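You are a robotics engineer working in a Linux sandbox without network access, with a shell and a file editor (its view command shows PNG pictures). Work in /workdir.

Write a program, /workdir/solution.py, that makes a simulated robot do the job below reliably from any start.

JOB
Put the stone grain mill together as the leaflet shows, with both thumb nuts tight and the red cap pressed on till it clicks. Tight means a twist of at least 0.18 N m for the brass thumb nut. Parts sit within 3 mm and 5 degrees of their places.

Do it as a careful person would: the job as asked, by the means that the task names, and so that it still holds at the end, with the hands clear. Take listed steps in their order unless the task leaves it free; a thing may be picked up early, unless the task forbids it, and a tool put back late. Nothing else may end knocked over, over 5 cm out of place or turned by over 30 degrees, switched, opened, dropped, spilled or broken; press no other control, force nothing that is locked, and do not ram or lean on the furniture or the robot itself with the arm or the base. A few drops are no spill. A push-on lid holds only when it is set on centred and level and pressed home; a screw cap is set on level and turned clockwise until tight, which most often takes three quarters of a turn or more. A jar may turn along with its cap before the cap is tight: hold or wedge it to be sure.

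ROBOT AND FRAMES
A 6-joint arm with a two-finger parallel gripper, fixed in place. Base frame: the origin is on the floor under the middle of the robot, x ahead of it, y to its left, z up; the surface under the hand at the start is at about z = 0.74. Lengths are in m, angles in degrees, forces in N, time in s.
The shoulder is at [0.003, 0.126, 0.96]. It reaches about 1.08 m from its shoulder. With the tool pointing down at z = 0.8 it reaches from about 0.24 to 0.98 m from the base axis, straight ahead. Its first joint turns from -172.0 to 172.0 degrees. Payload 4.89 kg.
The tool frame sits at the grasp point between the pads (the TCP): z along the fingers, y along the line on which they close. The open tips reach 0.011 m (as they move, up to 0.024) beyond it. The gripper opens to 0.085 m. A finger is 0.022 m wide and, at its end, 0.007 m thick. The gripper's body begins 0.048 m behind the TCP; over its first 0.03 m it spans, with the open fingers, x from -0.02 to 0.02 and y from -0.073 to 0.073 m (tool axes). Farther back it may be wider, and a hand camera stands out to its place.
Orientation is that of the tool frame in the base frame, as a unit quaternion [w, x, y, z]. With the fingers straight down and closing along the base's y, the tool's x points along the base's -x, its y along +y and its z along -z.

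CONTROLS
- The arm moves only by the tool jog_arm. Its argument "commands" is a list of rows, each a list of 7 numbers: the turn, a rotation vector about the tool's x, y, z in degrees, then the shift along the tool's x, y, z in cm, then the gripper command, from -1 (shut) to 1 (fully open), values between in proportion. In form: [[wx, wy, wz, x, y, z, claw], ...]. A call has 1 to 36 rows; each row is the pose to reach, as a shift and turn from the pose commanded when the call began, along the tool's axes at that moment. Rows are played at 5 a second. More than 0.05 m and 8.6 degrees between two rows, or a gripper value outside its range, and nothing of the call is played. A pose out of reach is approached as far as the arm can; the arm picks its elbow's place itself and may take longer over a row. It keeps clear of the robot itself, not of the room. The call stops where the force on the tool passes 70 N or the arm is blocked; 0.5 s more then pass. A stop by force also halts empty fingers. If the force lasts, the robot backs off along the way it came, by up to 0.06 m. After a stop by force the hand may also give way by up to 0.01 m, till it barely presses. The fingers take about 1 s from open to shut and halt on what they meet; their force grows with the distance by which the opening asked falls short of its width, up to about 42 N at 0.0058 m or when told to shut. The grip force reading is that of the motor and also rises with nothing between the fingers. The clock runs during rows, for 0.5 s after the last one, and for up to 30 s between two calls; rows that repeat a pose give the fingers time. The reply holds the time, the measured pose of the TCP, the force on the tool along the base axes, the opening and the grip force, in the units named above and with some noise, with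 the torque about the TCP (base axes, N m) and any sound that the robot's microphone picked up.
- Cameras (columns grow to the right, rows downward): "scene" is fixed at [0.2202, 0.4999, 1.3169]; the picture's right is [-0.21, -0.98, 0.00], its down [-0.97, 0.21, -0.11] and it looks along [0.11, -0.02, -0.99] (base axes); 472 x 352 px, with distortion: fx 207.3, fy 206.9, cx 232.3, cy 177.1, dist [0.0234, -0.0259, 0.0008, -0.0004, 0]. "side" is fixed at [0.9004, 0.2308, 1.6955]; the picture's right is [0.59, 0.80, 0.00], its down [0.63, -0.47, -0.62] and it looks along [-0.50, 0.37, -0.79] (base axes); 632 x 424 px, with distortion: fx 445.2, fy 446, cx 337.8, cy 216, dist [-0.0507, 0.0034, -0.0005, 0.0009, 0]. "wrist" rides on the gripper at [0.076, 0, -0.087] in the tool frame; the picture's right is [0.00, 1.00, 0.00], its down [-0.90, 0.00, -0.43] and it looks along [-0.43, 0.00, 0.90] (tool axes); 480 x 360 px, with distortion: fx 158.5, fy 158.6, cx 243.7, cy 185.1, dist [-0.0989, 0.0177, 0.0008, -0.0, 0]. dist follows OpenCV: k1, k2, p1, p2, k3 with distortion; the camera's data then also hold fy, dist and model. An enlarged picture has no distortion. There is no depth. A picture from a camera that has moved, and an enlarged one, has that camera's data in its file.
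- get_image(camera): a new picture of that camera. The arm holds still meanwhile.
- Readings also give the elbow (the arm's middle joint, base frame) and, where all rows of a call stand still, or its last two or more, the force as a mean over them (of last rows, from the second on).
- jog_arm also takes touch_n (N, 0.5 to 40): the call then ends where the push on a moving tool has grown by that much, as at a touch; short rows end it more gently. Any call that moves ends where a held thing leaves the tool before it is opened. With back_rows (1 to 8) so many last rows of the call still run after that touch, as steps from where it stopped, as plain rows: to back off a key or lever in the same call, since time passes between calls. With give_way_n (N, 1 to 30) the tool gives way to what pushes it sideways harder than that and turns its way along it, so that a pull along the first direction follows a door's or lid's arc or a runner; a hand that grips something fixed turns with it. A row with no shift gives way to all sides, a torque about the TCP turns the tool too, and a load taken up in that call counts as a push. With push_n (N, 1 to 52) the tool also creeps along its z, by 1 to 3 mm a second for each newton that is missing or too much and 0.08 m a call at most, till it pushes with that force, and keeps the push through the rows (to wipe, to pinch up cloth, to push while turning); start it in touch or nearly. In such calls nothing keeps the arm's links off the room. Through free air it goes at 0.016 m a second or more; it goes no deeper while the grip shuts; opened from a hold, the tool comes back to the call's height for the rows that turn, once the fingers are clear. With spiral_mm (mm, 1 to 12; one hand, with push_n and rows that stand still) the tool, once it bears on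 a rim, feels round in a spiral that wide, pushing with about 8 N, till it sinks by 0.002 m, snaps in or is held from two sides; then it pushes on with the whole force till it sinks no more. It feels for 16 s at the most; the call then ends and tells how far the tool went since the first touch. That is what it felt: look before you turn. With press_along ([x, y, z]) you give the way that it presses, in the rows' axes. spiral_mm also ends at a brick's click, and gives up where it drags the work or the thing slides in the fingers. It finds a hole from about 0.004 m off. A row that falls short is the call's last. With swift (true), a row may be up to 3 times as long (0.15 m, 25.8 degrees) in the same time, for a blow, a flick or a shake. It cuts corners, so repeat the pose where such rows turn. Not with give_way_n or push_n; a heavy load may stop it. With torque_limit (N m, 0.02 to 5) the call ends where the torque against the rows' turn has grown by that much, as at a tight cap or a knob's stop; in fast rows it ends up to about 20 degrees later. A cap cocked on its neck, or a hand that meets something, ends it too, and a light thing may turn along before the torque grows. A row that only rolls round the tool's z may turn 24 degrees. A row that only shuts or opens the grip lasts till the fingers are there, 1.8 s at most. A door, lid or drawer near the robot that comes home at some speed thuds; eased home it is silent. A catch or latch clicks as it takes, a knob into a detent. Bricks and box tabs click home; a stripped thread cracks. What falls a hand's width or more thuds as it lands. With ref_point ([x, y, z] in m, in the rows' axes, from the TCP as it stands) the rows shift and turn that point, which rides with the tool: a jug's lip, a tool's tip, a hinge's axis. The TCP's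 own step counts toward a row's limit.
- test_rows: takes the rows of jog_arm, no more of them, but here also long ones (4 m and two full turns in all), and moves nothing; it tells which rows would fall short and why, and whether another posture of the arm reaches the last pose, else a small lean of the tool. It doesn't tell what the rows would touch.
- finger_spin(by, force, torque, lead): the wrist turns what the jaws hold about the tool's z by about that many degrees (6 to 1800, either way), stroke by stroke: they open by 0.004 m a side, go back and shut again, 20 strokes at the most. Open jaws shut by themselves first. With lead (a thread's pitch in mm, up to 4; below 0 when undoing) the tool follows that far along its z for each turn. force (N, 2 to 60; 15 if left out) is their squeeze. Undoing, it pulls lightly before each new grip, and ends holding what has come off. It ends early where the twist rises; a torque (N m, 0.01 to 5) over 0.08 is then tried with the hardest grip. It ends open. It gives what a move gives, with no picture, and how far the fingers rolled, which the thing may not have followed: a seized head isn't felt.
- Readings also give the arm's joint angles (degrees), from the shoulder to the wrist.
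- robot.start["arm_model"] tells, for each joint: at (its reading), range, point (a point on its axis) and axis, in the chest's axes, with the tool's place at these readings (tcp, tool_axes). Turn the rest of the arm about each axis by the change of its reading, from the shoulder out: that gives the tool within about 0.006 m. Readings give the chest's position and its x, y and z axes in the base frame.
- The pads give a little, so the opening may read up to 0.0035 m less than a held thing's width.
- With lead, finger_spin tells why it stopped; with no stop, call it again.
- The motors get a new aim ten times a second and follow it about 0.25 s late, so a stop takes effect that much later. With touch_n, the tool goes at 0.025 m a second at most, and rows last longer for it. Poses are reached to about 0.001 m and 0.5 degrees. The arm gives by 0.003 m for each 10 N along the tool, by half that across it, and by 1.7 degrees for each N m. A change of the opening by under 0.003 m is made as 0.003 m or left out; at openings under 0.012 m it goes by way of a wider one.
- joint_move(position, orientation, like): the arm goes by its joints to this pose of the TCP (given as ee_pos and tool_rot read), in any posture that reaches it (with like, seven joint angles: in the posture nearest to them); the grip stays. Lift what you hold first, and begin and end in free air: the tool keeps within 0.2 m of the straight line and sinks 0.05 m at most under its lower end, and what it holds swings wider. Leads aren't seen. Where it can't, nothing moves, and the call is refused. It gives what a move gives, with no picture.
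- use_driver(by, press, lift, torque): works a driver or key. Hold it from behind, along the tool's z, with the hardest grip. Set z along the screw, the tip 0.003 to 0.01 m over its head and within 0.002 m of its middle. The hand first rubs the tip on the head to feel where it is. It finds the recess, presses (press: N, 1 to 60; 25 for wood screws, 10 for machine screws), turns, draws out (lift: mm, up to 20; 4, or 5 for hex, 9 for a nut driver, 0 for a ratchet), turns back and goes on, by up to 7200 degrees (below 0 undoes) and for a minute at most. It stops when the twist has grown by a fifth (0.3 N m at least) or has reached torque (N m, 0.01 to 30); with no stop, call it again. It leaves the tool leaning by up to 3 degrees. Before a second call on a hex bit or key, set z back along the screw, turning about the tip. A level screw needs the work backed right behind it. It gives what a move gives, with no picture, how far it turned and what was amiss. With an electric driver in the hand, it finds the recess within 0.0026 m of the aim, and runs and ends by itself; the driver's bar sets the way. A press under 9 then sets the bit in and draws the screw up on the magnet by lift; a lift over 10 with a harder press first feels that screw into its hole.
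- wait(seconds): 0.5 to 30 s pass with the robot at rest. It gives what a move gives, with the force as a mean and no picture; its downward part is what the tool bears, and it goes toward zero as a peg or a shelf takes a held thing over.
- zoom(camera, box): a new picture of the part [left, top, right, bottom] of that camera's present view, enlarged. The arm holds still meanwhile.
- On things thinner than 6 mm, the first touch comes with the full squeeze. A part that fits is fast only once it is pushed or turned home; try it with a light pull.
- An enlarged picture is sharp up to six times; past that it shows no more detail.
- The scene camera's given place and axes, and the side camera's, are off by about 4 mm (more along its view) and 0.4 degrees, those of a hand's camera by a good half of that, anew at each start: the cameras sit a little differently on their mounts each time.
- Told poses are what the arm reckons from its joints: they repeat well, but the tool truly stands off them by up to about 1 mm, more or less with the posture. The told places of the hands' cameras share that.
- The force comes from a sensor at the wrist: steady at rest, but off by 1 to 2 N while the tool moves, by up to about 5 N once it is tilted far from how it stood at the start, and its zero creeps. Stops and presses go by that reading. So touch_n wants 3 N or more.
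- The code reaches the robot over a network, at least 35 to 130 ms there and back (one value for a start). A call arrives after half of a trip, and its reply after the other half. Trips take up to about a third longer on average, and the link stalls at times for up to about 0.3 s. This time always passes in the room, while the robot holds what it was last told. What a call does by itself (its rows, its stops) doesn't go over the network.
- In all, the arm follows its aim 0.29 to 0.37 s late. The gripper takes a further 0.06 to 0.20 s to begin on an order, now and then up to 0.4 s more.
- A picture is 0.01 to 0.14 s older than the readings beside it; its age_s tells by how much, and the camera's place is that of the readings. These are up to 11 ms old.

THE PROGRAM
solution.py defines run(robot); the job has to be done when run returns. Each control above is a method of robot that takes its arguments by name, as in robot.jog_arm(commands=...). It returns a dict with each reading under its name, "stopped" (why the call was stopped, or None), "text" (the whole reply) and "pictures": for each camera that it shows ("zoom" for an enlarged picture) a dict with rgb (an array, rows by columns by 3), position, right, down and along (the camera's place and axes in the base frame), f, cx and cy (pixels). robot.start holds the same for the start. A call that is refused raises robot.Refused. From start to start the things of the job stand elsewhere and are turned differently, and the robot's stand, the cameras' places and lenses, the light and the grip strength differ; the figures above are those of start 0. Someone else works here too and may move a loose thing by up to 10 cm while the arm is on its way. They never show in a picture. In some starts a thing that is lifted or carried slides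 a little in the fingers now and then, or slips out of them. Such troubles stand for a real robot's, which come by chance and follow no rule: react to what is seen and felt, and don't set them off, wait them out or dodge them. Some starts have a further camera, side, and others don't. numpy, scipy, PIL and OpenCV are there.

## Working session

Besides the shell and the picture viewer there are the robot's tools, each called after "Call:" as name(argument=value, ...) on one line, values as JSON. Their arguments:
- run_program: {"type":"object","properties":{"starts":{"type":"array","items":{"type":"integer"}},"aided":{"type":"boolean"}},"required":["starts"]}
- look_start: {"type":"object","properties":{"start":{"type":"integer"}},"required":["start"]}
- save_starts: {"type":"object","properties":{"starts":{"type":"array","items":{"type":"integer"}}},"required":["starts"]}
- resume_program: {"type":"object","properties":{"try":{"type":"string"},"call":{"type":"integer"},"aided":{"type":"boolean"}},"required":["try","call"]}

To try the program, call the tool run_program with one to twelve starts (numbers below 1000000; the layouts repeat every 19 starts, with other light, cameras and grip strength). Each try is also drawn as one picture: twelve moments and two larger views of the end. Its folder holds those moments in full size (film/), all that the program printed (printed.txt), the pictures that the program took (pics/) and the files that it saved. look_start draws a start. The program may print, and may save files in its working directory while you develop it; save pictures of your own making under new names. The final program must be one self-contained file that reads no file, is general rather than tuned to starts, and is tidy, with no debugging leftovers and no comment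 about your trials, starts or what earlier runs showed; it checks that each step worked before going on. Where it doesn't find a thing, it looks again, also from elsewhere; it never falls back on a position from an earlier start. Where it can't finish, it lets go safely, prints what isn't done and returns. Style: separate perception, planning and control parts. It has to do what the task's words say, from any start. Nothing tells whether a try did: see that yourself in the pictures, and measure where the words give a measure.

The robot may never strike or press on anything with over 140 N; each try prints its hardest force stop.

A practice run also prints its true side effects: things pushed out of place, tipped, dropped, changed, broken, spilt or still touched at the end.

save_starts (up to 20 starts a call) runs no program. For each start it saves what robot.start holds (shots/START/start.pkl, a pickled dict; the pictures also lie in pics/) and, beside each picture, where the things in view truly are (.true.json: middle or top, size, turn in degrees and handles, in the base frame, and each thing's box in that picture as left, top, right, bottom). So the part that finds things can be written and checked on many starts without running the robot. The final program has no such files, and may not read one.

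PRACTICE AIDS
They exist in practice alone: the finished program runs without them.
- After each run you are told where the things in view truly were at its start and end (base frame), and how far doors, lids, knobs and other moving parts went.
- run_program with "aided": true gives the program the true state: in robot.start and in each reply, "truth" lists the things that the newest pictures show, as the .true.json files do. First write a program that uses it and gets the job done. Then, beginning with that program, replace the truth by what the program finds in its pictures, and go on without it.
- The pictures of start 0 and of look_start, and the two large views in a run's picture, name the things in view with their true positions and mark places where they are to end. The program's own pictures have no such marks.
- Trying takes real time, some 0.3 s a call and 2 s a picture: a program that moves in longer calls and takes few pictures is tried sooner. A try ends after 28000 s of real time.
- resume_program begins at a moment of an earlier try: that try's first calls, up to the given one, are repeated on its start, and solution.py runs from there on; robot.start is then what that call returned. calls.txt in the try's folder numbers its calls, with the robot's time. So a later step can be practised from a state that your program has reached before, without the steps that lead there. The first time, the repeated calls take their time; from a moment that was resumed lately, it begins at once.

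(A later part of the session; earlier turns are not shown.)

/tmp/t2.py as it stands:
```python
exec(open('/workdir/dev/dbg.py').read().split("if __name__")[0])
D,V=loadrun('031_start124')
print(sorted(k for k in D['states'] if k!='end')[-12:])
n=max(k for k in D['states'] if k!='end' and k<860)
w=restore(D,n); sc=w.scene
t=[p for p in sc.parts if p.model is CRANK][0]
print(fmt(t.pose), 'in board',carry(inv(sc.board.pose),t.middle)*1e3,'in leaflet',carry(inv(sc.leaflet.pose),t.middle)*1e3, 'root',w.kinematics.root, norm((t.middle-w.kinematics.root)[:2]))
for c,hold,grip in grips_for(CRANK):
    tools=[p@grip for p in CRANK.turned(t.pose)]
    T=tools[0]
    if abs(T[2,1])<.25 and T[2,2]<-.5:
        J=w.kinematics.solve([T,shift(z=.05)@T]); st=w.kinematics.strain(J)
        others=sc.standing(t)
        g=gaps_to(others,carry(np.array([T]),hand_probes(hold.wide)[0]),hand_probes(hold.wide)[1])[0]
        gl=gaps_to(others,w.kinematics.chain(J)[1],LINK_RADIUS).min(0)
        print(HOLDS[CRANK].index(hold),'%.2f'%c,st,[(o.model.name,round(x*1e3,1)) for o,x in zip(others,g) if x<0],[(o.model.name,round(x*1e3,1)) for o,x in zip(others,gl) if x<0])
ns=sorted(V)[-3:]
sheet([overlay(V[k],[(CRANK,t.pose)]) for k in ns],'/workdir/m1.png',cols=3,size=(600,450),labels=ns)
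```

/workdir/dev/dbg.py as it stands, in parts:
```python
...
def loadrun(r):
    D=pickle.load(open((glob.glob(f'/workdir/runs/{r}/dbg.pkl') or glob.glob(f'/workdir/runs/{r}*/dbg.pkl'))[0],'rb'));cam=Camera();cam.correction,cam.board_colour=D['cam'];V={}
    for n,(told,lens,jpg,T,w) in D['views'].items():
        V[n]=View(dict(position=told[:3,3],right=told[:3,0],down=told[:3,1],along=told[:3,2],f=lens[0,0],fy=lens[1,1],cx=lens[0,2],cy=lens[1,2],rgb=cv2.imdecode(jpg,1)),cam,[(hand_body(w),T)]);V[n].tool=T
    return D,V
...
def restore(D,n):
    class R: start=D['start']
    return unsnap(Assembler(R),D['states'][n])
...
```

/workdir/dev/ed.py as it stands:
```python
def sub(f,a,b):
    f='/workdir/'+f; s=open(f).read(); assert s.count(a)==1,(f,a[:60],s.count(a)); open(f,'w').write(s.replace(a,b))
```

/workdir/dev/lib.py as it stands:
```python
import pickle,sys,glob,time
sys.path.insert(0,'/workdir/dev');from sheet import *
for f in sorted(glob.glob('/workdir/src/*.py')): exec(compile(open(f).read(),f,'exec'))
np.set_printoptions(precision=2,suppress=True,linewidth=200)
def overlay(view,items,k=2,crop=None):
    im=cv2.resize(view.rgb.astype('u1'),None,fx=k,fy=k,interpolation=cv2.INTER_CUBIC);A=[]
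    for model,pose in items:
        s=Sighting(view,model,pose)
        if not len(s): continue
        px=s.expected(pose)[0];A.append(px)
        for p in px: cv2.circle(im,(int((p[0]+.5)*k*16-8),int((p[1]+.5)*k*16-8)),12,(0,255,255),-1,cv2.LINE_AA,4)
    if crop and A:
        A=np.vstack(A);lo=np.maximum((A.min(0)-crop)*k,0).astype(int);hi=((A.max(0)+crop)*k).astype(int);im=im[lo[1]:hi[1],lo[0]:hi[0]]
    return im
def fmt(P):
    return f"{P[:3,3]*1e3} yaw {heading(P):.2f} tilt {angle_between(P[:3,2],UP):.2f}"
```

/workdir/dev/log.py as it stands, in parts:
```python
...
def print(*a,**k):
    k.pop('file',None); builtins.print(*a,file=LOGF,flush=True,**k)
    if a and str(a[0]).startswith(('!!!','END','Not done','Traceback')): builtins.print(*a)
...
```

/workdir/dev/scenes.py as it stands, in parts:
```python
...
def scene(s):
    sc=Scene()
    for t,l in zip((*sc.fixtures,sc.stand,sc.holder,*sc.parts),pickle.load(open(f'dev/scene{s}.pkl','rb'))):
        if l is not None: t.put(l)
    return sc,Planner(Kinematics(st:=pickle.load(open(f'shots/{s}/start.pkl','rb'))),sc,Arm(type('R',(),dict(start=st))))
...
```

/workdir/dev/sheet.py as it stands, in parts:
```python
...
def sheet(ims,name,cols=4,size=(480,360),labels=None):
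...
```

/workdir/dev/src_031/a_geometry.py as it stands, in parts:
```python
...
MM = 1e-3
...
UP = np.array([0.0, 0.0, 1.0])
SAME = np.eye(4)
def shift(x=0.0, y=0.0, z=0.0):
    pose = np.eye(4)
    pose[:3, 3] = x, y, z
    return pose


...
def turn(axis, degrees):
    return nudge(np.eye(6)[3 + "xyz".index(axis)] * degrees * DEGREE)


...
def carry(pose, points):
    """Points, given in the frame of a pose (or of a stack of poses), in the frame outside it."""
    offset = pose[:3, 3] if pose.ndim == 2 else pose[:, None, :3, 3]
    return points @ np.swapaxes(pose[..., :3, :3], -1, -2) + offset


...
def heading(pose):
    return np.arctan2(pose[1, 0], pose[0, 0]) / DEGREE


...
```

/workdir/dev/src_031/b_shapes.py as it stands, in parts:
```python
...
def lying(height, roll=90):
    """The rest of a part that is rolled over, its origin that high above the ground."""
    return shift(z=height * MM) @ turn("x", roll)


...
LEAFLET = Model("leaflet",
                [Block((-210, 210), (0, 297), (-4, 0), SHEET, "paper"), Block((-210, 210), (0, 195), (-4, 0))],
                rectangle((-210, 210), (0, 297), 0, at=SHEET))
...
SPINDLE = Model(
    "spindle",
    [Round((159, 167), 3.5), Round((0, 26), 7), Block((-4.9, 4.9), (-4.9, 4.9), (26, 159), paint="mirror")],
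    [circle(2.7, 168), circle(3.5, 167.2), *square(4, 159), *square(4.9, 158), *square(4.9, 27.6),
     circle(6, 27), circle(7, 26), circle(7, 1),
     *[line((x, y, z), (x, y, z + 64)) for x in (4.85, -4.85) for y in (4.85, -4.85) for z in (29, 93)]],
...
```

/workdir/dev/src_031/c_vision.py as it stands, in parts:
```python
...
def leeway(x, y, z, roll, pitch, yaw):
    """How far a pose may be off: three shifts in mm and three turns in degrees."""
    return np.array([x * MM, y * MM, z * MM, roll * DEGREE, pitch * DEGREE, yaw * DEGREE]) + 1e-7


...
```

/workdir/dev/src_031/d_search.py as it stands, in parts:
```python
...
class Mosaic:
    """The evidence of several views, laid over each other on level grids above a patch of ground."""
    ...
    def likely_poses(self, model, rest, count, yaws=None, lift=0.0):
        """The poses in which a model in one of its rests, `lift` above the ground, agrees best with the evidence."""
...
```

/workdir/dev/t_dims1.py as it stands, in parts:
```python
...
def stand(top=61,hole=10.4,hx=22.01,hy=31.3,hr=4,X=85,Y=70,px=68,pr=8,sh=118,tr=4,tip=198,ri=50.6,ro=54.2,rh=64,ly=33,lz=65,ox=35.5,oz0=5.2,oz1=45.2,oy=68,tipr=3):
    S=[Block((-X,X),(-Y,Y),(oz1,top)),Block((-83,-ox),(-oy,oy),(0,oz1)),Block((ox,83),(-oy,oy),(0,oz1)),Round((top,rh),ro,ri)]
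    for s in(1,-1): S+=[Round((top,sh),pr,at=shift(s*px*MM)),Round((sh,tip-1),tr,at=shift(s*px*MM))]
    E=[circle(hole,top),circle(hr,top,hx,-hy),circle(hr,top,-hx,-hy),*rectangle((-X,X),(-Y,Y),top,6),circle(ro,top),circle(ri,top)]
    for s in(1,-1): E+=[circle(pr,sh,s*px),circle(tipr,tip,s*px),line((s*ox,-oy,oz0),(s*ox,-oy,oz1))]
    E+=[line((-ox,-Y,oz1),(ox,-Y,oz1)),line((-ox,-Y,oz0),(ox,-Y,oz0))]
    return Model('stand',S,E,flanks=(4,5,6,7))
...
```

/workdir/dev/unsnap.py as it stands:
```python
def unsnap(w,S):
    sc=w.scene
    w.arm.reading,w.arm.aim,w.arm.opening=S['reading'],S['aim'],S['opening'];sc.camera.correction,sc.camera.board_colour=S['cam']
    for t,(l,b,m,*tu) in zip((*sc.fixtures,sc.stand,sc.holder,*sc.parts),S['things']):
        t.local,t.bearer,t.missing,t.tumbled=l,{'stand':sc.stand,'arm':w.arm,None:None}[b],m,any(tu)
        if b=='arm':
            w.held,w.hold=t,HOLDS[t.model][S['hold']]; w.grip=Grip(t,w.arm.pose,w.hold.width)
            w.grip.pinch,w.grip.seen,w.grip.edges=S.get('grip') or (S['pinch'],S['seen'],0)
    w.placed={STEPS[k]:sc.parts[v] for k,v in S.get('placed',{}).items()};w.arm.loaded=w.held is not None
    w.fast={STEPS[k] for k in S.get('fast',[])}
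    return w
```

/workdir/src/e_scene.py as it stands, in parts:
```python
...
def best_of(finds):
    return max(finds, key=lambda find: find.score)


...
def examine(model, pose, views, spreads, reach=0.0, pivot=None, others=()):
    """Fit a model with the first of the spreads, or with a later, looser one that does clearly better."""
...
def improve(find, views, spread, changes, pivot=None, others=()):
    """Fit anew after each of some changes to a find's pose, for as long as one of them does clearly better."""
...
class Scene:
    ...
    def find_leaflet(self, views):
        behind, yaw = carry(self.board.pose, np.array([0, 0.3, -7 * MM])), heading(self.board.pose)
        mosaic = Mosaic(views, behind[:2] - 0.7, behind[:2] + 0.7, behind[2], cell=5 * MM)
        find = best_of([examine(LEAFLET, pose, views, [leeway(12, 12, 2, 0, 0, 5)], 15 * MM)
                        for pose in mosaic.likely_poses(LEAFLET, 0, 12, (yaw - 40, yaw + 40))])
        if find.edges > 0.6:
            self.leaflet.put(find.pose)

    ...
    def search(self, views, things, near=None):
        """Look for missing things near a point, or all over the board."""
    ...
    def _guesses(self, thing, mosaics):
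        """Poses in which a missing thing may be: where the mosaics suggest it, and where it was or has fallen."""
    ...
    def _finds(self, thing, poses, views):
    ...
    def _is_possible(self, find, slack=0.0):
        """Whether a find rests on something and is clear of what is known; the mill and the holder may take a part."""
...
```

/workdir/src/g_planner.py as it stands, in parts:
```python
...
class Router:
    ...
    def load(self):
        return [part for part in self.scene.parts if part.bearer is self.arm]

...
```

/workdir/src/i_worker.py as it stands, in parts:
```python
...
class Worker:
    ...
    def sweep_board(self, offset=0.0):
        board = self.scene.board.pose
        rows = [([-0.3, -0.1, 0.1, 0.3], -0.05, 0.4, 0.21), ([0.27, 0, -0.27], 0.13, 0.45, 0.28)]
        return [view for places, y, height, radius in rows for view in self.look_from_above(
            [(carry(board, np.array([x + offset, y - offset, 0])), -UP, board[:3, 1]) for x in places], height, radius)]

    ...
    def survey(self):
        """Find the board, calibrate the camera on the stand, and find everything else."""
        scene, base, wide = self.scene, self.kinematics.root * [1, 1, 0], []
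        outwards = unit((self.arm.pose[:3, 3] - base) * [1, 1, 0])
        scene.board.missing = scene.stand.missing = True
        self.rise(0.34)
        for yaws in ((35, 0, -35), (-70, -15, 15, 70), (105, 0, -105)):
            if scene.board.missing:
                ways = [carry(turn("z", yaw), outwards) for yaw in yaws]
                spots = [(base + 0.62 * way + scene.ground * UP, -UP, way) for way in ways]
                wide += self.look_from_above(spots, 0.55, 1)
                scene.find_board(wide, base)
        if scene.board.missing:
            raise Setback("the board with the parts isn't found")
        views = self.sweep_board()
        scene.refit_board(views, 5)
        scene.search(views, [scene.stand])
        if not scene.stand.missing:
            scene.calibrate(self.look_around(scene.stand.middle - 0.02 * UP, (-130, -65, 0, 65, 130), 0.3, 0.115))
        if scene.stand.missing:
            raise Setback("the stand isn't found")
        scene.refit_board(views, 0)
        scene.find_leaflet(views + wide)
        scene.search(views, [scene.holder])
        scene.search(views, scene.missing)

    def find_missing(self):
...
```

View /workdir/m1.png

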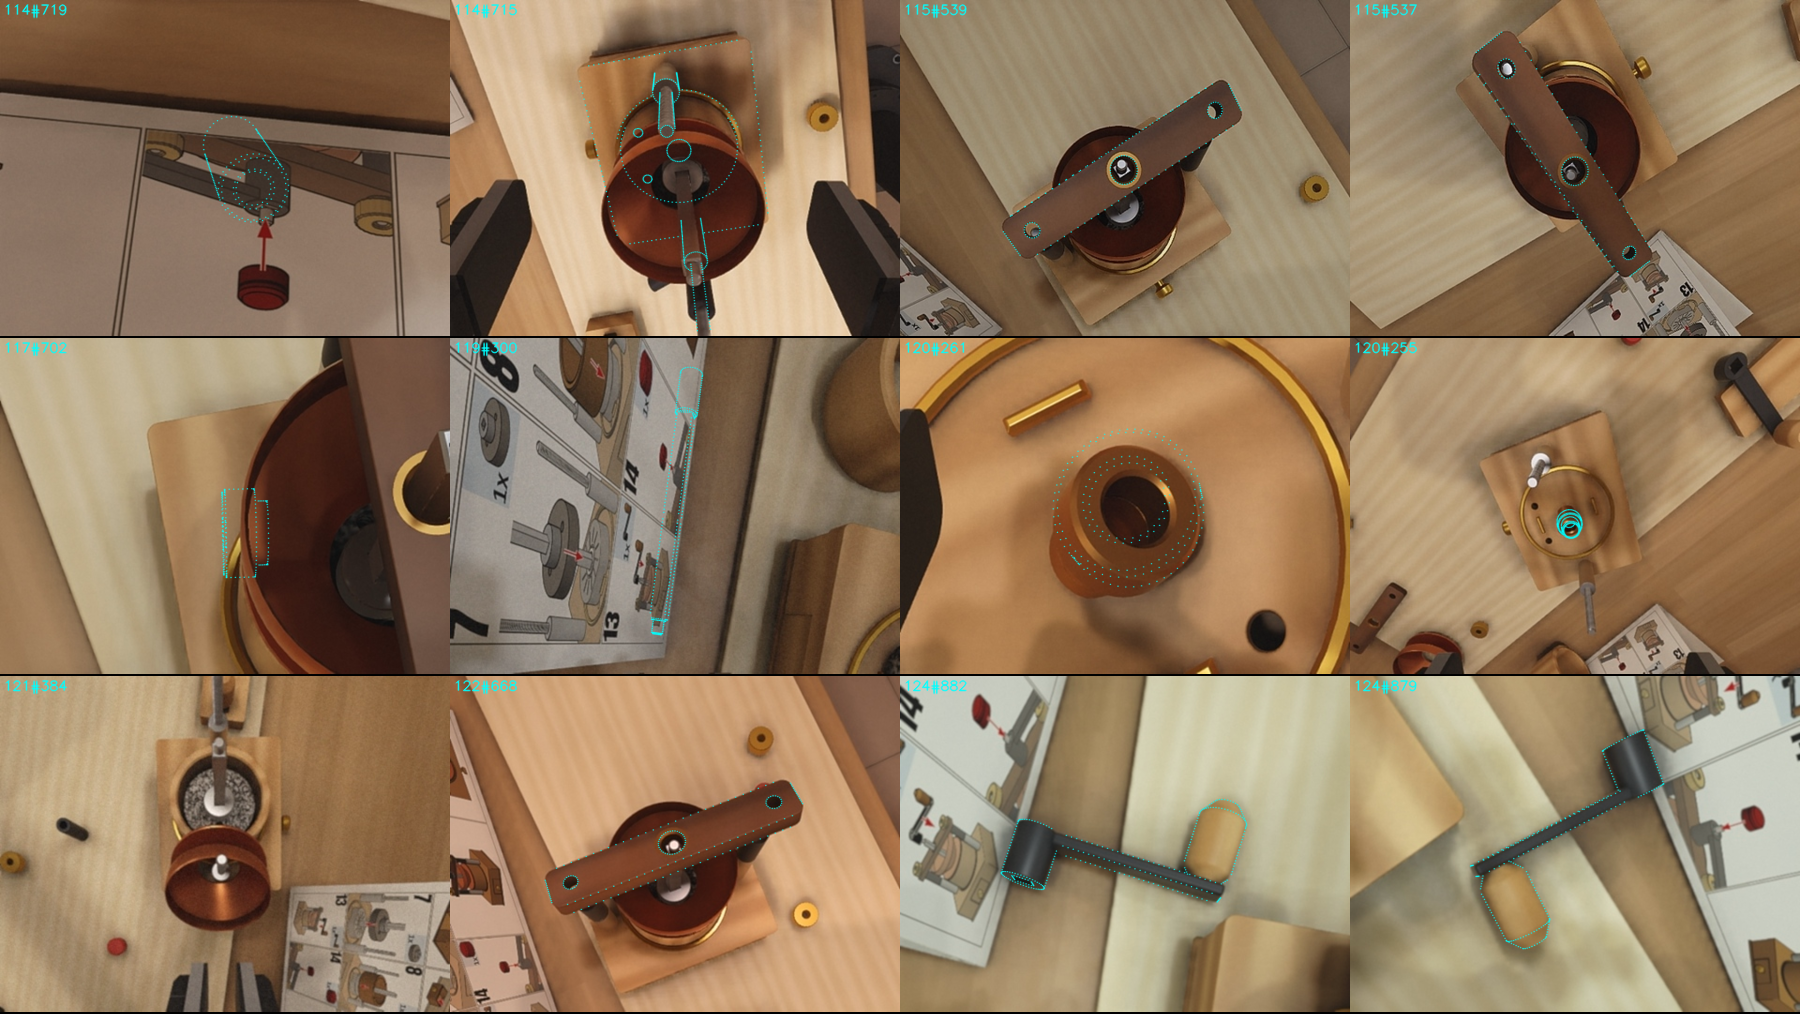

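```bash
cd /workdir; cat > /tmp/t3.py <<'EOF'
exec(open('/workdir/dev/lib.py').read())
import re
for f in sorted(glob.glob('/workdir/runs/02[3-9]_*/dbg.pkl')+glob.glob('/workdir/runs/031_*/dbg.pkl')):
    D=pickle.load(open(f,'rb')); S=D['states']['end']['things']
    s=int(re.search(r'start(\d+)',f)[1])
    L=S[2][0]; B=S[0][0]
    T=[t for t in D['start'].get('truth',[]) if 'leaf' in t['name']]
    print(f.split('/')[3],s%19,'NONE' if L is None else fmt(inv(B)@L),[(t['centre'],t.get('size'),t.get('tilt'),t.get('yaw')) for t in T])
EOF
python3 /tmp/t3.py; grep -i leaf all_truth.txt | cut -c1-200 | head -20
```

```text
023_start38 0 [293.89 218.86  -5.42] yaw 6.29 tilt 0.00 []
023_start40 2 [171.12 223.63  -3.65] yaw 2.81 tilt 0.00 []
023_start41 3 [163.7  266.9   -8.01] yaw 3.11 tilt 0.00 []
023_start42 4 [274.14 241.86  -6.69] yaw 0.85 tilt 0.00 []
023_start43 5 [203.85 216.48  -7.36] yaw 2.45 tilt 0.00 []
023_start47 9 [200.43 277.99  -6.17] yaw -7.61 tilt 0.00 []
023_start48 10 [272.34 207.89  -6.68] yaw -6.04 tilt 0.00 []
023_start56 18 [277.17 237.75  -8.32] yaw -5.34 tilt 0.00 []
024_start47 9 [200.43 277.99  -6.17] yaw -7.61 tilt 0.00 []
025_start40 2 [171.12 223.63  -3.65] yaw 2.81 tilt 0.00 []
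026_start57 0 [305.05 219.39  -3.17] yaw 6.43 tilt 0.00 []
026_start61 4 [272.76 235.81  -6.96] yaw -1.05 tilt 0.00 []
026_start62 5 [203.72 216.44  -6.38] yaw 2.32 tilt 0.00 []
026_start66 9 [200.23 277.63  -6.11] yaw -7.53 tilt 0.00 []
026_start67 10 [271.42 207.86  -6.07] yaw -6.10 tilt 0.00 []
026_start68 11 [261.42 232.29  -6.15] yaw -10.66 tilt 0.00 []
026_start70 13 [233.91 260.32  -6.18] yaw -12.21 tilt 0.00 []
026_start75 18 [273.31 228.77  -7.8 ] yaw -8.22 tilt 0.00 []
027_start77 1 [216.37 302.31  -2.13] yaw 16.67 tilt 0.00 []
027_start78 2 [170.97 224.05  -6.23] yaw 2.94 tilt 0.00 []
027_start79 3 [164.07 268.2  -10.  ] yaw 3.18 tilt 0.00 []
027_start82 6 [243.48 297.33  -6.85] yaw 4.41 tilt 0.00 []
027_start83 7 [223.37 255.12  -4.83] yaw 3.82 tilt 0.00 []
027_start84 8 [142.65 222.89  -6.  ] yaw -6.13 tilt 0.00 []
027_start88 12 [308.67 216.35  -6.38] yaw -2.34 tilt 0.00 []
027_start89 13 [234.08 260.48  -6.24] yaw -12.29 tilt 0.00 []
027_start90 14 [144.75 257.75  -4.55] yaw -4.33 tilt 0.00 []
027_start91 15 [263.33 209.51  -7.99] yaw -3.00 tilt 0.00 []
027_start92 16 [125.72 288.48  -3.48] yaw -6.28 tilt 0.00 []
027_start94 18 [273.43 228.7   -6.36] yaw -8.16 tilt 0.00 []
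028_start100 5 [203.71 216.06  -6.54] yaw 2.24 tilt 0.00 []
028_start110 15 [262.69 208.48  -6.04] yaw -3.16 tilt 0.00 []
028_start111 16 [125.74 289.18  -5.4 ] yaw -6.26 tilt 0.00 []
028_start95 0 [294.85 218.54  -4.77] yaw 6.38 tilt 0.00 []
028_start97 2 [170.94 224.25  -4.99] yaw 3.00 tilt 0.00 []
028_start98 3 [164.12 265.95  -6.05] yaw 3.06 tilt 0.00 []
029_start95 0 [294.85 218.54  -4.77] yaw 6.38 tilt 0.00 []
031_start114 0 [294.04 218.63  -4.15] yaw 6.34 tilt 0.00 []
031_start115 1 NONE []
031_start116 2 [171.25 224.5   -5.17] yaw 2.94 tilt 0.00 []
031_start117 3 [164.15 266.69  -6.55] yaw 3.09 tilt 0.00 []
031_start118 4 [273.14 236.53  -8.91] yaw -0.86 tilt 0.00 []
031_start119 5 [204.19 216.3   -6.86] yaw 2.31 tilt 0.00 []
031_start120 6 [243.23 298.15  -7.35] yaw 4.38 tilt 0.00 []
031_start121 7 [223.58 255.01  -6.76] yaw 3.94 tilt 0.00 []
031_start122 8 [142.32 222.86  -6.4 ] yaw -6.09 tilt 0.00 []
031_start123 9 [200.45 278.15  -7.98] yaw -7.60 tilt 0.00 []
031_start124 10 NONE []
031_start125 11 [261.48 232.63  -5.68] yaw -10.67 tilt 0.00 []
```

```bash
cd /workdir; cat > /tmp/t4.py <<'EOF'
exec(open('/workdir/dev/dbg.py').read().split("if __name__")[0])
ims=[];lab=[]
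for r in ('031_start115','031_start124','027_start77'):
    D,V=loadrun(r); n=min(k for k in D['states'] if k!='end'); w=restore(D,n); sc=w.scene
    ns=[k for k in sorted(V) if k<n]; print(r,ns)
    views=[V[k] for k in ns[:10]]
    behind, yaw = carry(sc.board.pose, np.array([0, 0.3, -7 * MM])), heading(sc.board.pose)
    mosaic = Mosaic(views, behind[:2] - 0.7, behind[:2] + 0.7, behind[2], cell=5 * MM)
    fs=[examine(LEAFLET, pose, views, [leeway(12, 12, 2, 0, 0, 5)], 15 * MM) for pose in mosaic.likely_poses(LEAFLET, 0, 12, (yaw - 40, yaw + 40))]
    for f in sorted(fs,key=lambda f:-f.score)[:4]: print('  ',fmt(inv(sc.board.pose)@f.pose),'e%.2f p%.2f s%.2f'%f[2:])
    f=best_of(fs)
    for k in ns[:3]+ns[7:10]:
        ims.append(overlay(V[k],[(LEAFLET,f.pose)]));lab.append(f'{r[-3:]}#{k}')
sheet(ims,'/workdir/m1.png',cols=6,size=(320,240),labels=lab)
EOF
python3 /tmp/t4.py
```

```text
031_start115 [3, 5, 7, 9, 11, 13, 15, 17, 19, 21, 23, 25, 27, 29]
   [274.55 319.38  -2.57] yaw 16.68 tilt 0.00 e0.59 p0.65 s0.57
   [187.42 293.01   5.92] yaw 19.41 tilt 0.00 e0.57 p0.65 s0.68
   [210.63 323.24 -15.29] yaw 27.57 tilt 0.00 e0.52 p0.69 s0.76
   [221.94 383.05 -26.11] yaw 39.02 tilt 0.00 e0.48 p0.77 s0.87
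031_start124 [3, 5, 7, 9, 11, 13, 15, 17, 19, 21, 23, 25, 27]
   [327.98 200.93  -4.86] yaw -6.12 tilt 0.00 e0.56 p0.47 s0.45
   [264.1 223.4 -10.1] yaw -13.95 tilt 0.00 e0.43 p0.59 s0.53
   [294.91 253.73  -5.42] yaw 7.88 tilt 0.00 e0.39 p0.66 s0.54
   [242.27 211.46  -8.1 ] yaw -5.92 tilt 0.00 e0.46 p0.42 s0.51
027_start77 [3, 5, 7, 9, 11, 13, 15, 17, 19, 21, 23, 25, 27, 29]
   [216.   302.11  -1.94] yaw 16.64 tilt 0.00 e0.77 p0.58 s0.73
   [228.44 306.98   1.84] yaw 18.46 tilt 0.00 e0.68 p0.64 s0.72
   [271.96 326.2  -18.86] yaw 17.44 tilt 0.00 e0.57 p0.59 s0.71
   [222.56 379.61 -17.25] yaw 38.49 tilt 0.00 e0.46 p0.70 s0.95
```

View /workdir/m1.png

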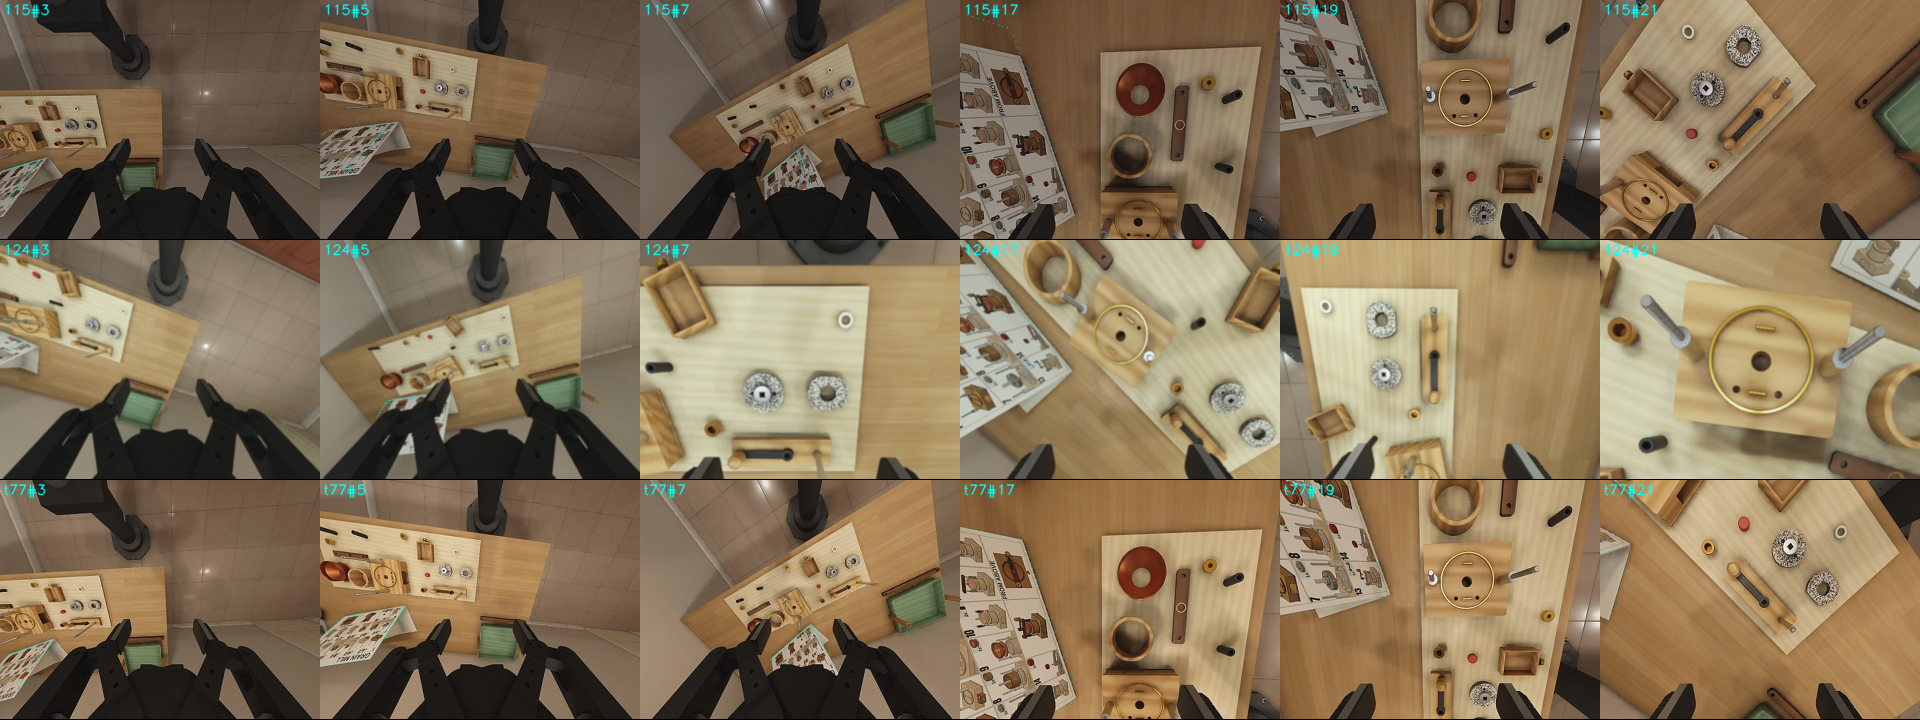

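```bash
cd /workdir; cat > /tmp/t5.py <<'EOF'
exec(open('/workdir/dev/dbg.py').read().split("if __name__")[0])
import re
part=int(sys.argv[1])
fs_=sorted(glob.glob('/workdir/runs/02[3678]_*/dbg.pkl')+glob.glob('/workdir/runs/031_*/dbg.pkl'),key=lambda f:int(re.search(r'start(\d+)',f)[1])%19)
for f in fs_[part::2]:
    r=f.split('/')[3]
    D,V=loadrun(r); n=min(k for k in D['states'] if k!='end'); w=restore(D,n); sc=w.scene
    ns=[k for k in sorted(V) if k<n]
    views=[V[k] for k in ns[:-5]]
    t0=time.time()
    behind, yaw = carry(sc.board.pose, np.array([0, 0.3, -7 * MM])), heading(sc.board.pose)
    mosaic = Mosaic(views, behind[:2] - 0.7, behind[:2] + 0.7, behind[2], cell=5 * MM)
    spread=leeway(12, 12, 2, 0, 0, 5)
    fs=[examine(LEAFLET, pose, views, [spread], 15 * MM) for pose in mosaic.likely_poses(LEAFLET, 0, 12, (yaw - 40, yaw + 40))]
    f=best_of(fs); t1=time.time()
    ch=[*[shift(x * MM) for x in (-60,-45,-30,-15,15,30,45,60)],shift(y=12*MM),shift(y=-12*MM),turn('z',3),turn('z',-3)]
    g=improve(f,views,spread,ch,SAME)
    print(int(re.search(r'start(\d+)',r)[1])%19,r,fmt(inv(sc.board.pose)@f.pose)[:-10],'e%.2f p%.2f s%.2f'%f[2:],'->' if g is not f else '',(fmt(inv(sc.board.pose)@g.pose)[:-10]+' e%.2f p%.2f s%.2f'%g[2:]) if g is not f else '','%.0f %.0f'%(t1-t0,time.time()-t1),flush=True)
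EOF
export OMP_NUM_THREADS=1 OPENBLAS_NUM_THREADS=1; python3 /tmp/t5.py 0 > /tmp/o0 2>&1 & python3 /tmp/t5.py 1 > /tmp/o1 2>&1; wait; cat /tmp/o0 /tmp/o1 | sort -n
```

```text
0 023_start38 [293.91 218.88  -5.45] yaw 6.31 e0.80 p0.71 s0.70   2 1
0 026_start57 [294.68 218.48  -3.81] yaw 6.34 e0.81 p0.67 s0.73   2 1
0 028_start95 [294.86 218.54  -4.78] yaw 6.38 e0.79 p0.69 s0.56   2 1
0 031_start114 [294.05 218.63  -4.16] yaw 6.34 e0.77 p0.61 s0.83   2 1
1 027_start77 [215.88 301.85  -1.52] yaw 16.69 e0.76 p0.58 s0.73 -> [219.44 304.26  -4.9 ] yaw 16.84 e0.81 p0.59 s0.74 2 1
1 031_start115 [274.55 319.38  -2.57] yaw 16.68 e0.59 p0.65 s0.57 -> [219.78 304.73  -6.98] yaw 16.82 e0.83 p0.68 s0.66 2 1
2 023_start40 [171.22 223.79  -3.4 ] yaw 2.82 e0.80 p0.73 s0.77   2 1
2 027_start78 [171.17 223.69  -4.99] yaw 3.07 e0.76 p0.64 s0.82   2 1
2 028_start97 [170.98 224.26  -4.44] yaw 3.02 e0.82 p0.70 s0.88   2 1
2 031_start116 [171.35 224.46  -4.81] yaw 2.98 e0.85 p0.70 s0.84   2 1
3 023_start41 [163.77 266.81  -7.94] yaw 3.15 e0.81 p0.60 s0.56   2 1
3 027_start79 [164.01 268.29 -10.09] yaw 3.15 e0.85 p0.67 s0.54   2 1
3 028_start98 [164.19 265.98  -5.94] yaw 3.07 e0.80 p0.62 s0.63   2 1
3 031_start117 [164.29 266.46  -6.07] yaw 3.16 e0.85 p0.70 s0.68   2 1
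4 023_start42 [272.89 235.34  -6.04] yaw -0.97 e0.80 p0.64 s0.72   2 1
4 026_start61 [272.98 235.58  -6.51] yaw -0.98 e0.83 p0.58 s0.58   2 1
4 031_start118 [273.17 236.45  -8.79] yaw -0.82 e0.83 p0.66 s0.57   2 1
5 023_start43 [203.81 216.53  -7.52] yaw 2.43 e0.81 p0.70 s0.57   2 1
5 026_start62 [203.73 216.44  -6.26] yaw 2.33 e0.84 p0.68 s0.68   2 1
5 028_start100 [203.68 216.14  -5.97] yaw 2.23 e0.78 p0.60 s0.75   2 1
5 031_start119 [204.14 216.07  -5.5 ] yaw 2.38 e0.84 p0.68 s0.70   2 1
6 027_start82 [243.49 297.4   -6.69] yaw 4.39 e0.82 p0.60 s0.58   2 1
6 031_start120 [243.26 298.09  -7.23] yaw 4.39 e0.83 p0.62 s0.54   2 1
7 027_start83 [223.39 255.1   -4.6 ] yaw 3.83 e0.81 p0.62 s0.74   2 1
7 031_start121 [223.67 254.82  -6.3 ] yaw 3.99 e0.82 p0.61 s0.72   2 1
8 027_start84 [142.77 222.79  -5.65] yaw -6.10 e0.82 p0.72 s0.83   2 1
8 031_start122 [142.5  222.6   -6.04] yaw -6.01 e0.80 p0.65 s0.85   2 1
9 023_start47 [200.42 277.98  -6.15] yaw -7.61 e0.85 p0.64 s0.61   2 1
9 026_start66 [200.22 277.63  -6.05] yaw -7.53 e0.86 p0.65 s0.61   2 1
9 031_start123 [200.46 278.14  -7.98] yaw -7.60 e0.81 p0.65 s0.42   2 1
10 023_start48 [272.32 207.9   -6.63] yaw -6.06 e0.84 p0.61 s0.55   2 1
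10 026_start67 [271.46 207.89  -6.2 ] yaw -6.08 e0.85 p0.58 s0.51   2 1
10 031_start124 [327.98 200.93  -4.86] yaw -6.12 e0.56 p0.47 s0.45 -> [272.14 207.39  -5.75] yaw -6.10 e0.77 p0.51 s0.50 2 1
11 026_start68 [261.42 232.28  -6.14] yaw -10.66 e0.83 p0.69 s0.65   2 1
11 031_start125 [261.46 232.63  -5.66] yaw -10.67 e0.84 p0.70 s0.50   2 1
12 027_start88 [308.67 216.35  -6.39] yaw -2.34 e0.81 p0.52 s0.57   2 1
13 026_start70 [234.02 260.18  -6.2 ] yaw -12.15 e0.86 p0.71 s0.56   2 1
13 027_start89 [234.26 260.27  -5.94] yaw -12.22 e0.86 p0.70 s0.78   2 1
14 027_start90 [144.91 257.43  -3.92] yaw -4.25 e0.84 p0.71 s0.51   2 1
15 027_start91 [263.35 209.43  -7.88] yaw -2.98 e0.80 p0.64 s0.53   2 1
15 028_start110 [262.69 208.35  -5.56] yaw -3.12 e0.82 p0.70 s0.76   2 1
16 027_start92 [125.86 288.37  -3.4 ] yaw -6.23 e0.83 p0.75 s0.72   2 1
16 028_start111 [125.89 288.98  -5.58] yaw -6.19 e0.84 p0.67 s0.71   2 1
18 023_start56 [273.37 228.4   -6.85] yaw -8.25 e0.82 p0.52 s0.57   2 1
18 026_start75 [273.31 228.76  -7.8 ] yaw -8.22 e0.85 p0.66 s0.47   2 1
18 027_start94 [273.43 228.7   -6.38] yaw -8.16 e0.86 p0.70 s0.56   2 1
```

```bash
cd /workdir; cat > /tmp/e2.py <<'EOF'
exec(open('/workdir/dev/ed.py').read())
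sub('src/e_scene.py','''        find = best_of([examine(LEAFLET, pose, views, [leeway(12, 12, 2, 0, 0, 5)], 15 * MM)
                        for pose in mosaic.likely_poses(LEAFLET, 0, 12, (yaw - 40, yaw + 40))])
''','''        spread, shifts = leeway(12, 12, 2, 0, 0, 5), [shift(x * MM) for x in (-60, -45, -30, -15, 15, 30, 45, 60)]
        find = best_of([examine(LEAFLET, pose, views, [spread], 15 * MM)
                        for pose in mosaic.likely_poses(LEAFLET, 0, 12, (yaw - 40, yaw + 40))])
        find = improve(find, views, spread, [*shifts, shift(y=12 * MM), shift(y=-12 * MM), *self.TWISTS], SAME)
''')
sub('src/i_worker.py','''        scene.find_leaflet(views + wide)
''','''        scene.find_leaflet(views + wide)
        if scene.leaflet.missing:
            scene.find_leaflet(views + self.sweep_board(-0.04))
''')
EOF
python3 /tmp/e2.py; sed -i "s/,'in leaflet',carry(inv(sc.leaflet.pose),t.middle)\*1e3//" /tmp/t2.py; python3 /tmp/t2.py
```

```text
[755, 760, 766, 779, 788, 801, 818, 829, 840, 851, 861, 872]
[589.47 867.9  754.31] yaw -99.28 tilt 88.34 in board [137.01 168.37   7.07] root [0.06 0.   0.96] 0.9893388506491
4 0.05 [inf inf] [] []
4 0.05 [inf inf] [] []
2 0.10 [inf inf] [] []
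2 0.10 [inf inf] [] []
4 0.13 [inf inf] [] []
4 0.13 [inf inf] [] []
2 0.18 [inf inf] [] []
2 0.18 [inf inf] [] []
4 0.21 [inf inf] [] []
4 0.21 [inf inf] [] []
4 0.21 [inf inf] [] []
4 0.21 [inf inf] [] []
2 0.26 [inf inf] [] []
2 0.26 [inf inf] [] []
2 0.26 [inf inf] [] []
2 0.26 [inf inf] [] []
4 0.30 [0.47  inf] [] [('stand', np.float64(-24.6)), ('spindle', np.float64(-53.4)), ('hopper', np.float64(-8.2)), ('sleeve', np.float64(-8.3)), ('bridge bar', np.float64(-26.5)), ('thumb nut', np.float64(-32.3)), ('thumb nut', np.float64(-11.5))]
4 0.30 [inf inf] [] []
2 0.35 [0.04 0.07] [('bridge bar', np.float64(-7.3)), ('thumb nut', np.float64(-7.1))] [('stand', np.float64(-22.0)), ('spindle', np.float64(-39.7)), ('hopper', np.float64(-6.3)), ('sleeve', np.float64(-0.8)), ('bridge bar', np.float64(-22.4)), ('thumb nut', np.float64(-24.2)), ('thumb nut', np.float64(-10.3))]
2 0.35 [inf inf] [] []
4 0.37 [inf inf] [] []
4 0.37 [inf inf] [] []
4 0.37 [0.01 0.02] [('stand', np.float64(-2.2)), ('sleeve', np.float64(-0.7)), ('bridge bar', np.float64(-11.6)), ('thumb nut', np.float64(-7.8))] [('stand', np.float64(-36.2)), ('spindle', np.float64(-35.7)), ('hopper', np.float64(-28.0)), ('sleeve', np.float64(-15.3)), ('bridge bar', np.float64(-38.8)), ('thumb nut', np.float64(-41.9)), ('thumb nut', np.float64(-13.9))]
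4 0.37 [inf inf] [] []
2 0.42 [inf inf] [] []
2 0.42 [inf inf] [] []
2 0.42 [0. 0.] [('stand', np.float64(-8.1)), ('sleeve', np.float64(-7.8)), ('bridge bar', np.float64(-10.1)), ('thumb nut', np.float64(-11.0))] [('stand', np.float64(-21.0)), ('spindle', np.float64(-17.4)), ('hopper', np.float64(-27.4)), ('sleeve', np.float64(-9.3)), ('bridge bar', np.float64(-22.1)), ('thumb nut', np.float64(-34.0)), ('thumb nut', np.float64(-9.6))]
2 0.42 [inf inf] [] []
4 0.45 [0. 0.] [('stand', np.float64(-8.6)), ('sleeve', np.float64(-7.5)), ('bridge bar', np.float64(-11.9)), ('thumb nut', np.float64(-7.9))] [('stand', np.float64(-30.5)), ('spindle', np.float64(-10.6)), ('casing', np.float64(-10.7)), ('hopper', np.float64(-52.2)), ('sleeve', np.float64(-26.4)), ('bridge bar', np.float64(-29.1)), ('thumb nut', np.float64(-40.3))]
4 0.45 [inf inf] [] []
2 0.50 [0. 0.] [('stand', np.float64(-8.7)), ('hopper', np.float64(-0.5)), ('sleeve', np.float64(-7.7)), ('bridge bar', np.float64(-11.4)), ('thumb nut', np.float64(-10.1))] [('stand', np.float64(-19.0)), ('casing', np.float64(-2.5)), ('hopper', np.float64(-34.7)), ('sleeve', np.float64(-14.2)), ('bridge bar', np.float64(-18.6)), ('thumb nut', np.float64(-32.2))]
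2 0.50 [inf inf] [] []
4 0.53 [0. 0.] [('stand', np.float64(-11.1)), ('hopper', np.float64(-3.0)), ('sleeve', np.float64(-7.4)), ('bridge bar', np.float64(-11.7)), ('thumb nut', np.float64(-9.0))] [('stand', np.float64(-20.0)), ('runner stone', np.float64(-4.1)), ('casing', np.float64(-26.2)), ('hopper', np.float64(-36.5)), ('sleeve', np.float64(-24.3)), ('bridge bar', np.float64(-29.7)), ('thumb nut', np.float64(-39.5))]
4 0.53 [inf inf] [] []
4 0.55 [inf inf] [] []
4 0.55 [0.47  inf] [] [('stand', np.float64(-24.6)), ('spindle', np.float64(-53.4)), ('hopper', np.float64(-8.2)), ('sleeve', np.float64(-8.3)), ('bridge bar', np.float64(-26.5)), ('thumb nut', np.float64(-32.3)), ('thumb nut', np.float64(-11.5))]
2 0.58 [inf inf] [] []
2 0.60 [inf inf] [] []
2 0.60 [0.04 0.07] [('bridge bar', np.float64(-5.9)), ('thumb nut', np.float64(-7.3))] [('stand', np.float64(-22.0)), ('spindle', np.float64(-39.7)), ('hopper', np.float64(-6.3)), ('sleeve', np.float64(-0.8)), ('bridge bar', np.float64(-22.4)), ('thumb nut', np.float64(-24.2)), ('thumb nut', np.float64(-10.3))]
1 0.65 [inf inf] [('board', np.float64(-0.1))] []
6 0.70 [inf inf] [] []
6 0.70 [inf inf] [] []
1 0.75 [inf inf] [] []
6 0.78 [inf inf] [] []
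6 0.78 [inf inf] [] []
4 0.81 [inf inf] [] []
4 0.81 [0. 0.] [('stand', np.float64(-6.9)), ('sleeve', np.float64(-8.2)), ('bridge bar', np.float64(-11.7)), ('thumb nut', np.float64(-7.3))] [('stand', np.float64(-28.5)), ('spindle', np.float64(-16.7)), ('casing', np.float64(-4.1)), ('hopper', np.float64(-49.8)), ('sleeve', np.float64(-25.1)), ('bridge bar', np.float64(-32.0)), ('thumb nut', np.float64(-44.1))]
1 0.85 [inf inf] [] []
2 0.86 [inf inf] [] []
2 0.86 [0. 0.] [('stand', np.float64(-9.2)), ('sleeve', np.float64(-7.1)), ('bridge bar', np.float64(-10.4)), ('thumb nut', np.float64(-9.9))] [('stand', np.float64(-20.4)), ('hopper', np.float64(-36.8)), ('sleeve', np.float64(-14.3)), ('bridge bar', np.float64(-17.0)), ('thumb nut', np.float64(-30.3))]
6 0.86 [inf inf] [] []
6 0.86 [inf inf] [] []
6 0.86 [inf inf] [] []
6 0.86 [inf inf] [] []
6 0.95 [0.07 0.1 ] [('bridge bar', np.float64(-1.3)), ('thumb nut', np.float64(-5.2))] [('stand', np.float64(-16.7)), ('spindle', np.float64(-40.5)), ('hopper', np.float64(-0.7)), ('bridge bar', np.float64(-17.5)), ('thumb nut', np.float64(-20.0)), ('thumb nut', np.float64(-7.7))]
6 0.95 [inf inf] [] []
1 1.00 [inf inf] [] []
1 1.00 [inf inf] [] []
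6 1.02 [inf inf] [] []
6 1.02 [inf inf] [] []
6 1.02 [0. 0.] [('stand', np.float64(-9.9)), ('sleeve', np.float64(-6.0)), ('bridge bar', np.float64(-12.1)), ('thumb nut', np.float64(-9.6))] [('stand', np.float64(-18.9)), ('spindle', np.float64(-19.4)), ('hopper', np.float64(-21.7)), ('sleeve', np.float64(-4.4)), ('bridge bar', np.float64(-20.8)), ('thumb nut', np.float64(-30.0)), ('thumb nut', np.float64(-9.6))]
6 1.02 [inf inf] [] []
6 1.10 [0. 0.] [('stand', np.float64(-8.0)), ('sleeve', np.float64(-7.6)), ('bridge bar', np.float64(-11.3)), ('thumb nut', np.float64(-9.1))] [('stand', np.float64(-15.7)), ('hopper', np.float64(-33.0)), ('sleeve', np.float64(-11.1)), ('bridge bar', np.float64(-13.6)), ('thumb nut', np.float64(-27.5))]
6 1.10 [inf inf] [] []
1 1.15 [inf inf] [] []
6 1.18 [0. 0.] [('stand', np.float64(-10.2)), ('hopper', np.float64(-1.7)), ('sleeve', np.float64(-4.7)), ('bridge bar', np.float64(-9.6)), ('thumb nut', np.float64(-8.2))] [('stand', np.float64(-1.0)), ('casing', np.float64(-6.1)), ('hopper', np.float64(-29.4)), ('sleeve', np.float64(-9.6)), ('bridge bar', np.float64(-8.6)), ('thumb nut', np.float64(-25.5))]
6 1.18 [inf inf] [] []
1 1.20 [inf inf] [] []
6 1.20 [inf inf] [] []
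6 1.20 [0.07 0.1 ] [('bridge bar', np.float64(-3.2)), ('thumb nut', np.float64(-4.6))] [('stand', np.float64(-16.7)), ('spindle', np.float64(-40.5)), ('hopper', np.float64(-0.7)), ('bridge bar', np.float64(-17.5)), ('thumb nut', np.float64(-20.0)), ('thumb nut', np.float64(-7.7))]
1 1.40 [inf inf] [] []
6 1.46 [inf inf] [] []
6 1.46 [0. 0.] [('stand', np.float64(-7.4)), ('sleeve', np.float64(-7.6)), ('bridge bar', np.float64(-12.1)), ('thumb nut', np.float64(-8.2))] [('stand', np.float64(-16.4)), ('hopper', np.float64(-33.6)), ('sleeve', np.float64(-10.6)), ('bridge bar', np.float64(-12.4)), ('thumb nut', np.float64(-28.9))]
1 1.70 [inf inf] [] []
1 2.00 [inf inf] [] []
```

```bash
cd /workdir; cat > /tmp/t6.py <<'EOF'
exec(open('/workdir/dev/dbg.py').read().split("if __name__")[0])
D,V=loadrun('031_start119')
print(sorted(k for k in D['states'] if k!='end')[-12:], [k for k in sorted(V) if k>208][:20])
n=min(k for k in D['states'] if k!='end' and k>=208)
w=restore(D,n); sc=w.scene
t=[p for p in sc.parts if p.model is SPINDLE][0]; print(t.missing,t.tumbled)
ns=[k for k in sorted(V) if k>n][:3]; views=[V[k] for k in ns]
SPINDLE.rests=(*SPINDLE.rests,lying(5.5,50))
last=t.middle*[1,1,0]+sc.ground*UP
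patches=[(last-0.22,last+0.22,sc.LOW_LIFTS),(sc.stand.middle - 0.12, sc.stand.middle + 0.12, sc.HIGH_LIFTS)]
t0=time.time()
mosaics=[(Mosaic(views,lo[:2],hi[:2],sc.ground),l) for lo,hi,l in patches]
g=sc._guesses(t,mosaics); print(len(g),time.time()-t0)
fs=sc._finds(t,g,views); print(time.time()-t0)
fs=sorted(fs,key=lambda f:-f.score)
for f in fs[:14]: print(fmt(f.pose@shift(*SPINDLE.body.middle)),'e%.2f p%.2f s%.2f'%f[2:],f.sure,sc._is_possible(f))
fs=sorted(fs,key=lambda f:norm(carry(f.pose,SPINDLE.body.middle)-[.325,.621,.806]))
for f in fs[:5]: print('near',fmt(f.pose@shift(*SPINDLE.body.middle)),'e%.2f p%.2f s%.2f'%f[2:],f.sure,sc._is_possible(f))
sheet([overlay(V[k],[(SPINDLE,fs[0].pose)]) for k in ns],'/workdir/m1.png',cols=3,size=(600,450),labels=ns)
EOF
python3 /tmp/t6.py
```

```text
[172, 183, 188, 194, 207, 210, 237, 265, 273, 280, 287, 294] [212, 214, 216, 218, 220, 222, 224, 226, 228, 230, 232, 234, 236, 239, 241, 243, 245, 247, 249, 251]
True True
199 20.80898427963257
53.18730878829956
[324.92 620.55 804.4 ] yaw 90.21 tilt 53.08 e0.52 p0.92 s0.86 True True
[324.92 620.55 804.4 ] yaw 90.21 tilt 53.08 e0.52 p0.92 s0.86 True True
[324.27 620.7  808.92] yaw 91.44 tilt 50.92 e0.50 p0.91 s0.86 True True
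[324.27 620.7  808.92] yaw 91.44 tilt 50.92 e0.50 p0.91 s0.86 True True
[348.61 674.72 750.47] yaw 89.16 tilt 91.09 e0.47 p0.98 s0.81 False True
[337.11 621.93 770.9 ] yaw -87.92 tilt 90.63 e0.46 p0.94 s0.46 False False
[337.6  621.6  776.71] yaw -88.21 tilt 91.33 e0.46 p0.93 s0.46 False False
[428.53 649.05 785.12] yaw 85.68 tilt 110.20 e0.45 p0.95 s0.69 False True
[428.53 649.05 785.12] yaw 85.68 tilt 110.20 e0.45 p0.95 s0.69 False True
[471.41 604.48 927.74] yaw 91.28 tilt 109.65 e0.44 p0.93 s0.66 False False
[349.13 674.92 746.59] yaw 89.24 tilt 91.15 e0.43 p0.97 s0.80 False True
[329.17 620.47 816.76] yaw 90.89 tilt 49.71 e0.45 p0.90 s0.86 False True
[409.96 649.03 785.14] yaw 85.73 tilt 110.13 e0.43 p0.95 s0.69 False True
[327.91 674.95 747.31] yaw 89.12 tilt 91.23 e0.42 p0.97 s0.83 False True
near [324.92 620.55 804.4 ] yaw 90.21 tilt 53.08 e0.52 p0.92 s0.86 True True
near [324.92 620.55 804.4 ] yaw 90.21 tilt 53.08 e0.52 p0.92 s0.86 True True
near [324.27 620.7  808.92] yaw 91.44 tilt 50.92 e0.50 p0.91 s0.86 True True
near [324.27 620.7  808.92] yaw 91.44 tilt 50.92 e0.50 p0.91 s0.86 True True
near [329.17 620.47 816.76] yaw 90.89 tilt 49.71 e0.45 p0.90 s0.86 False True
```

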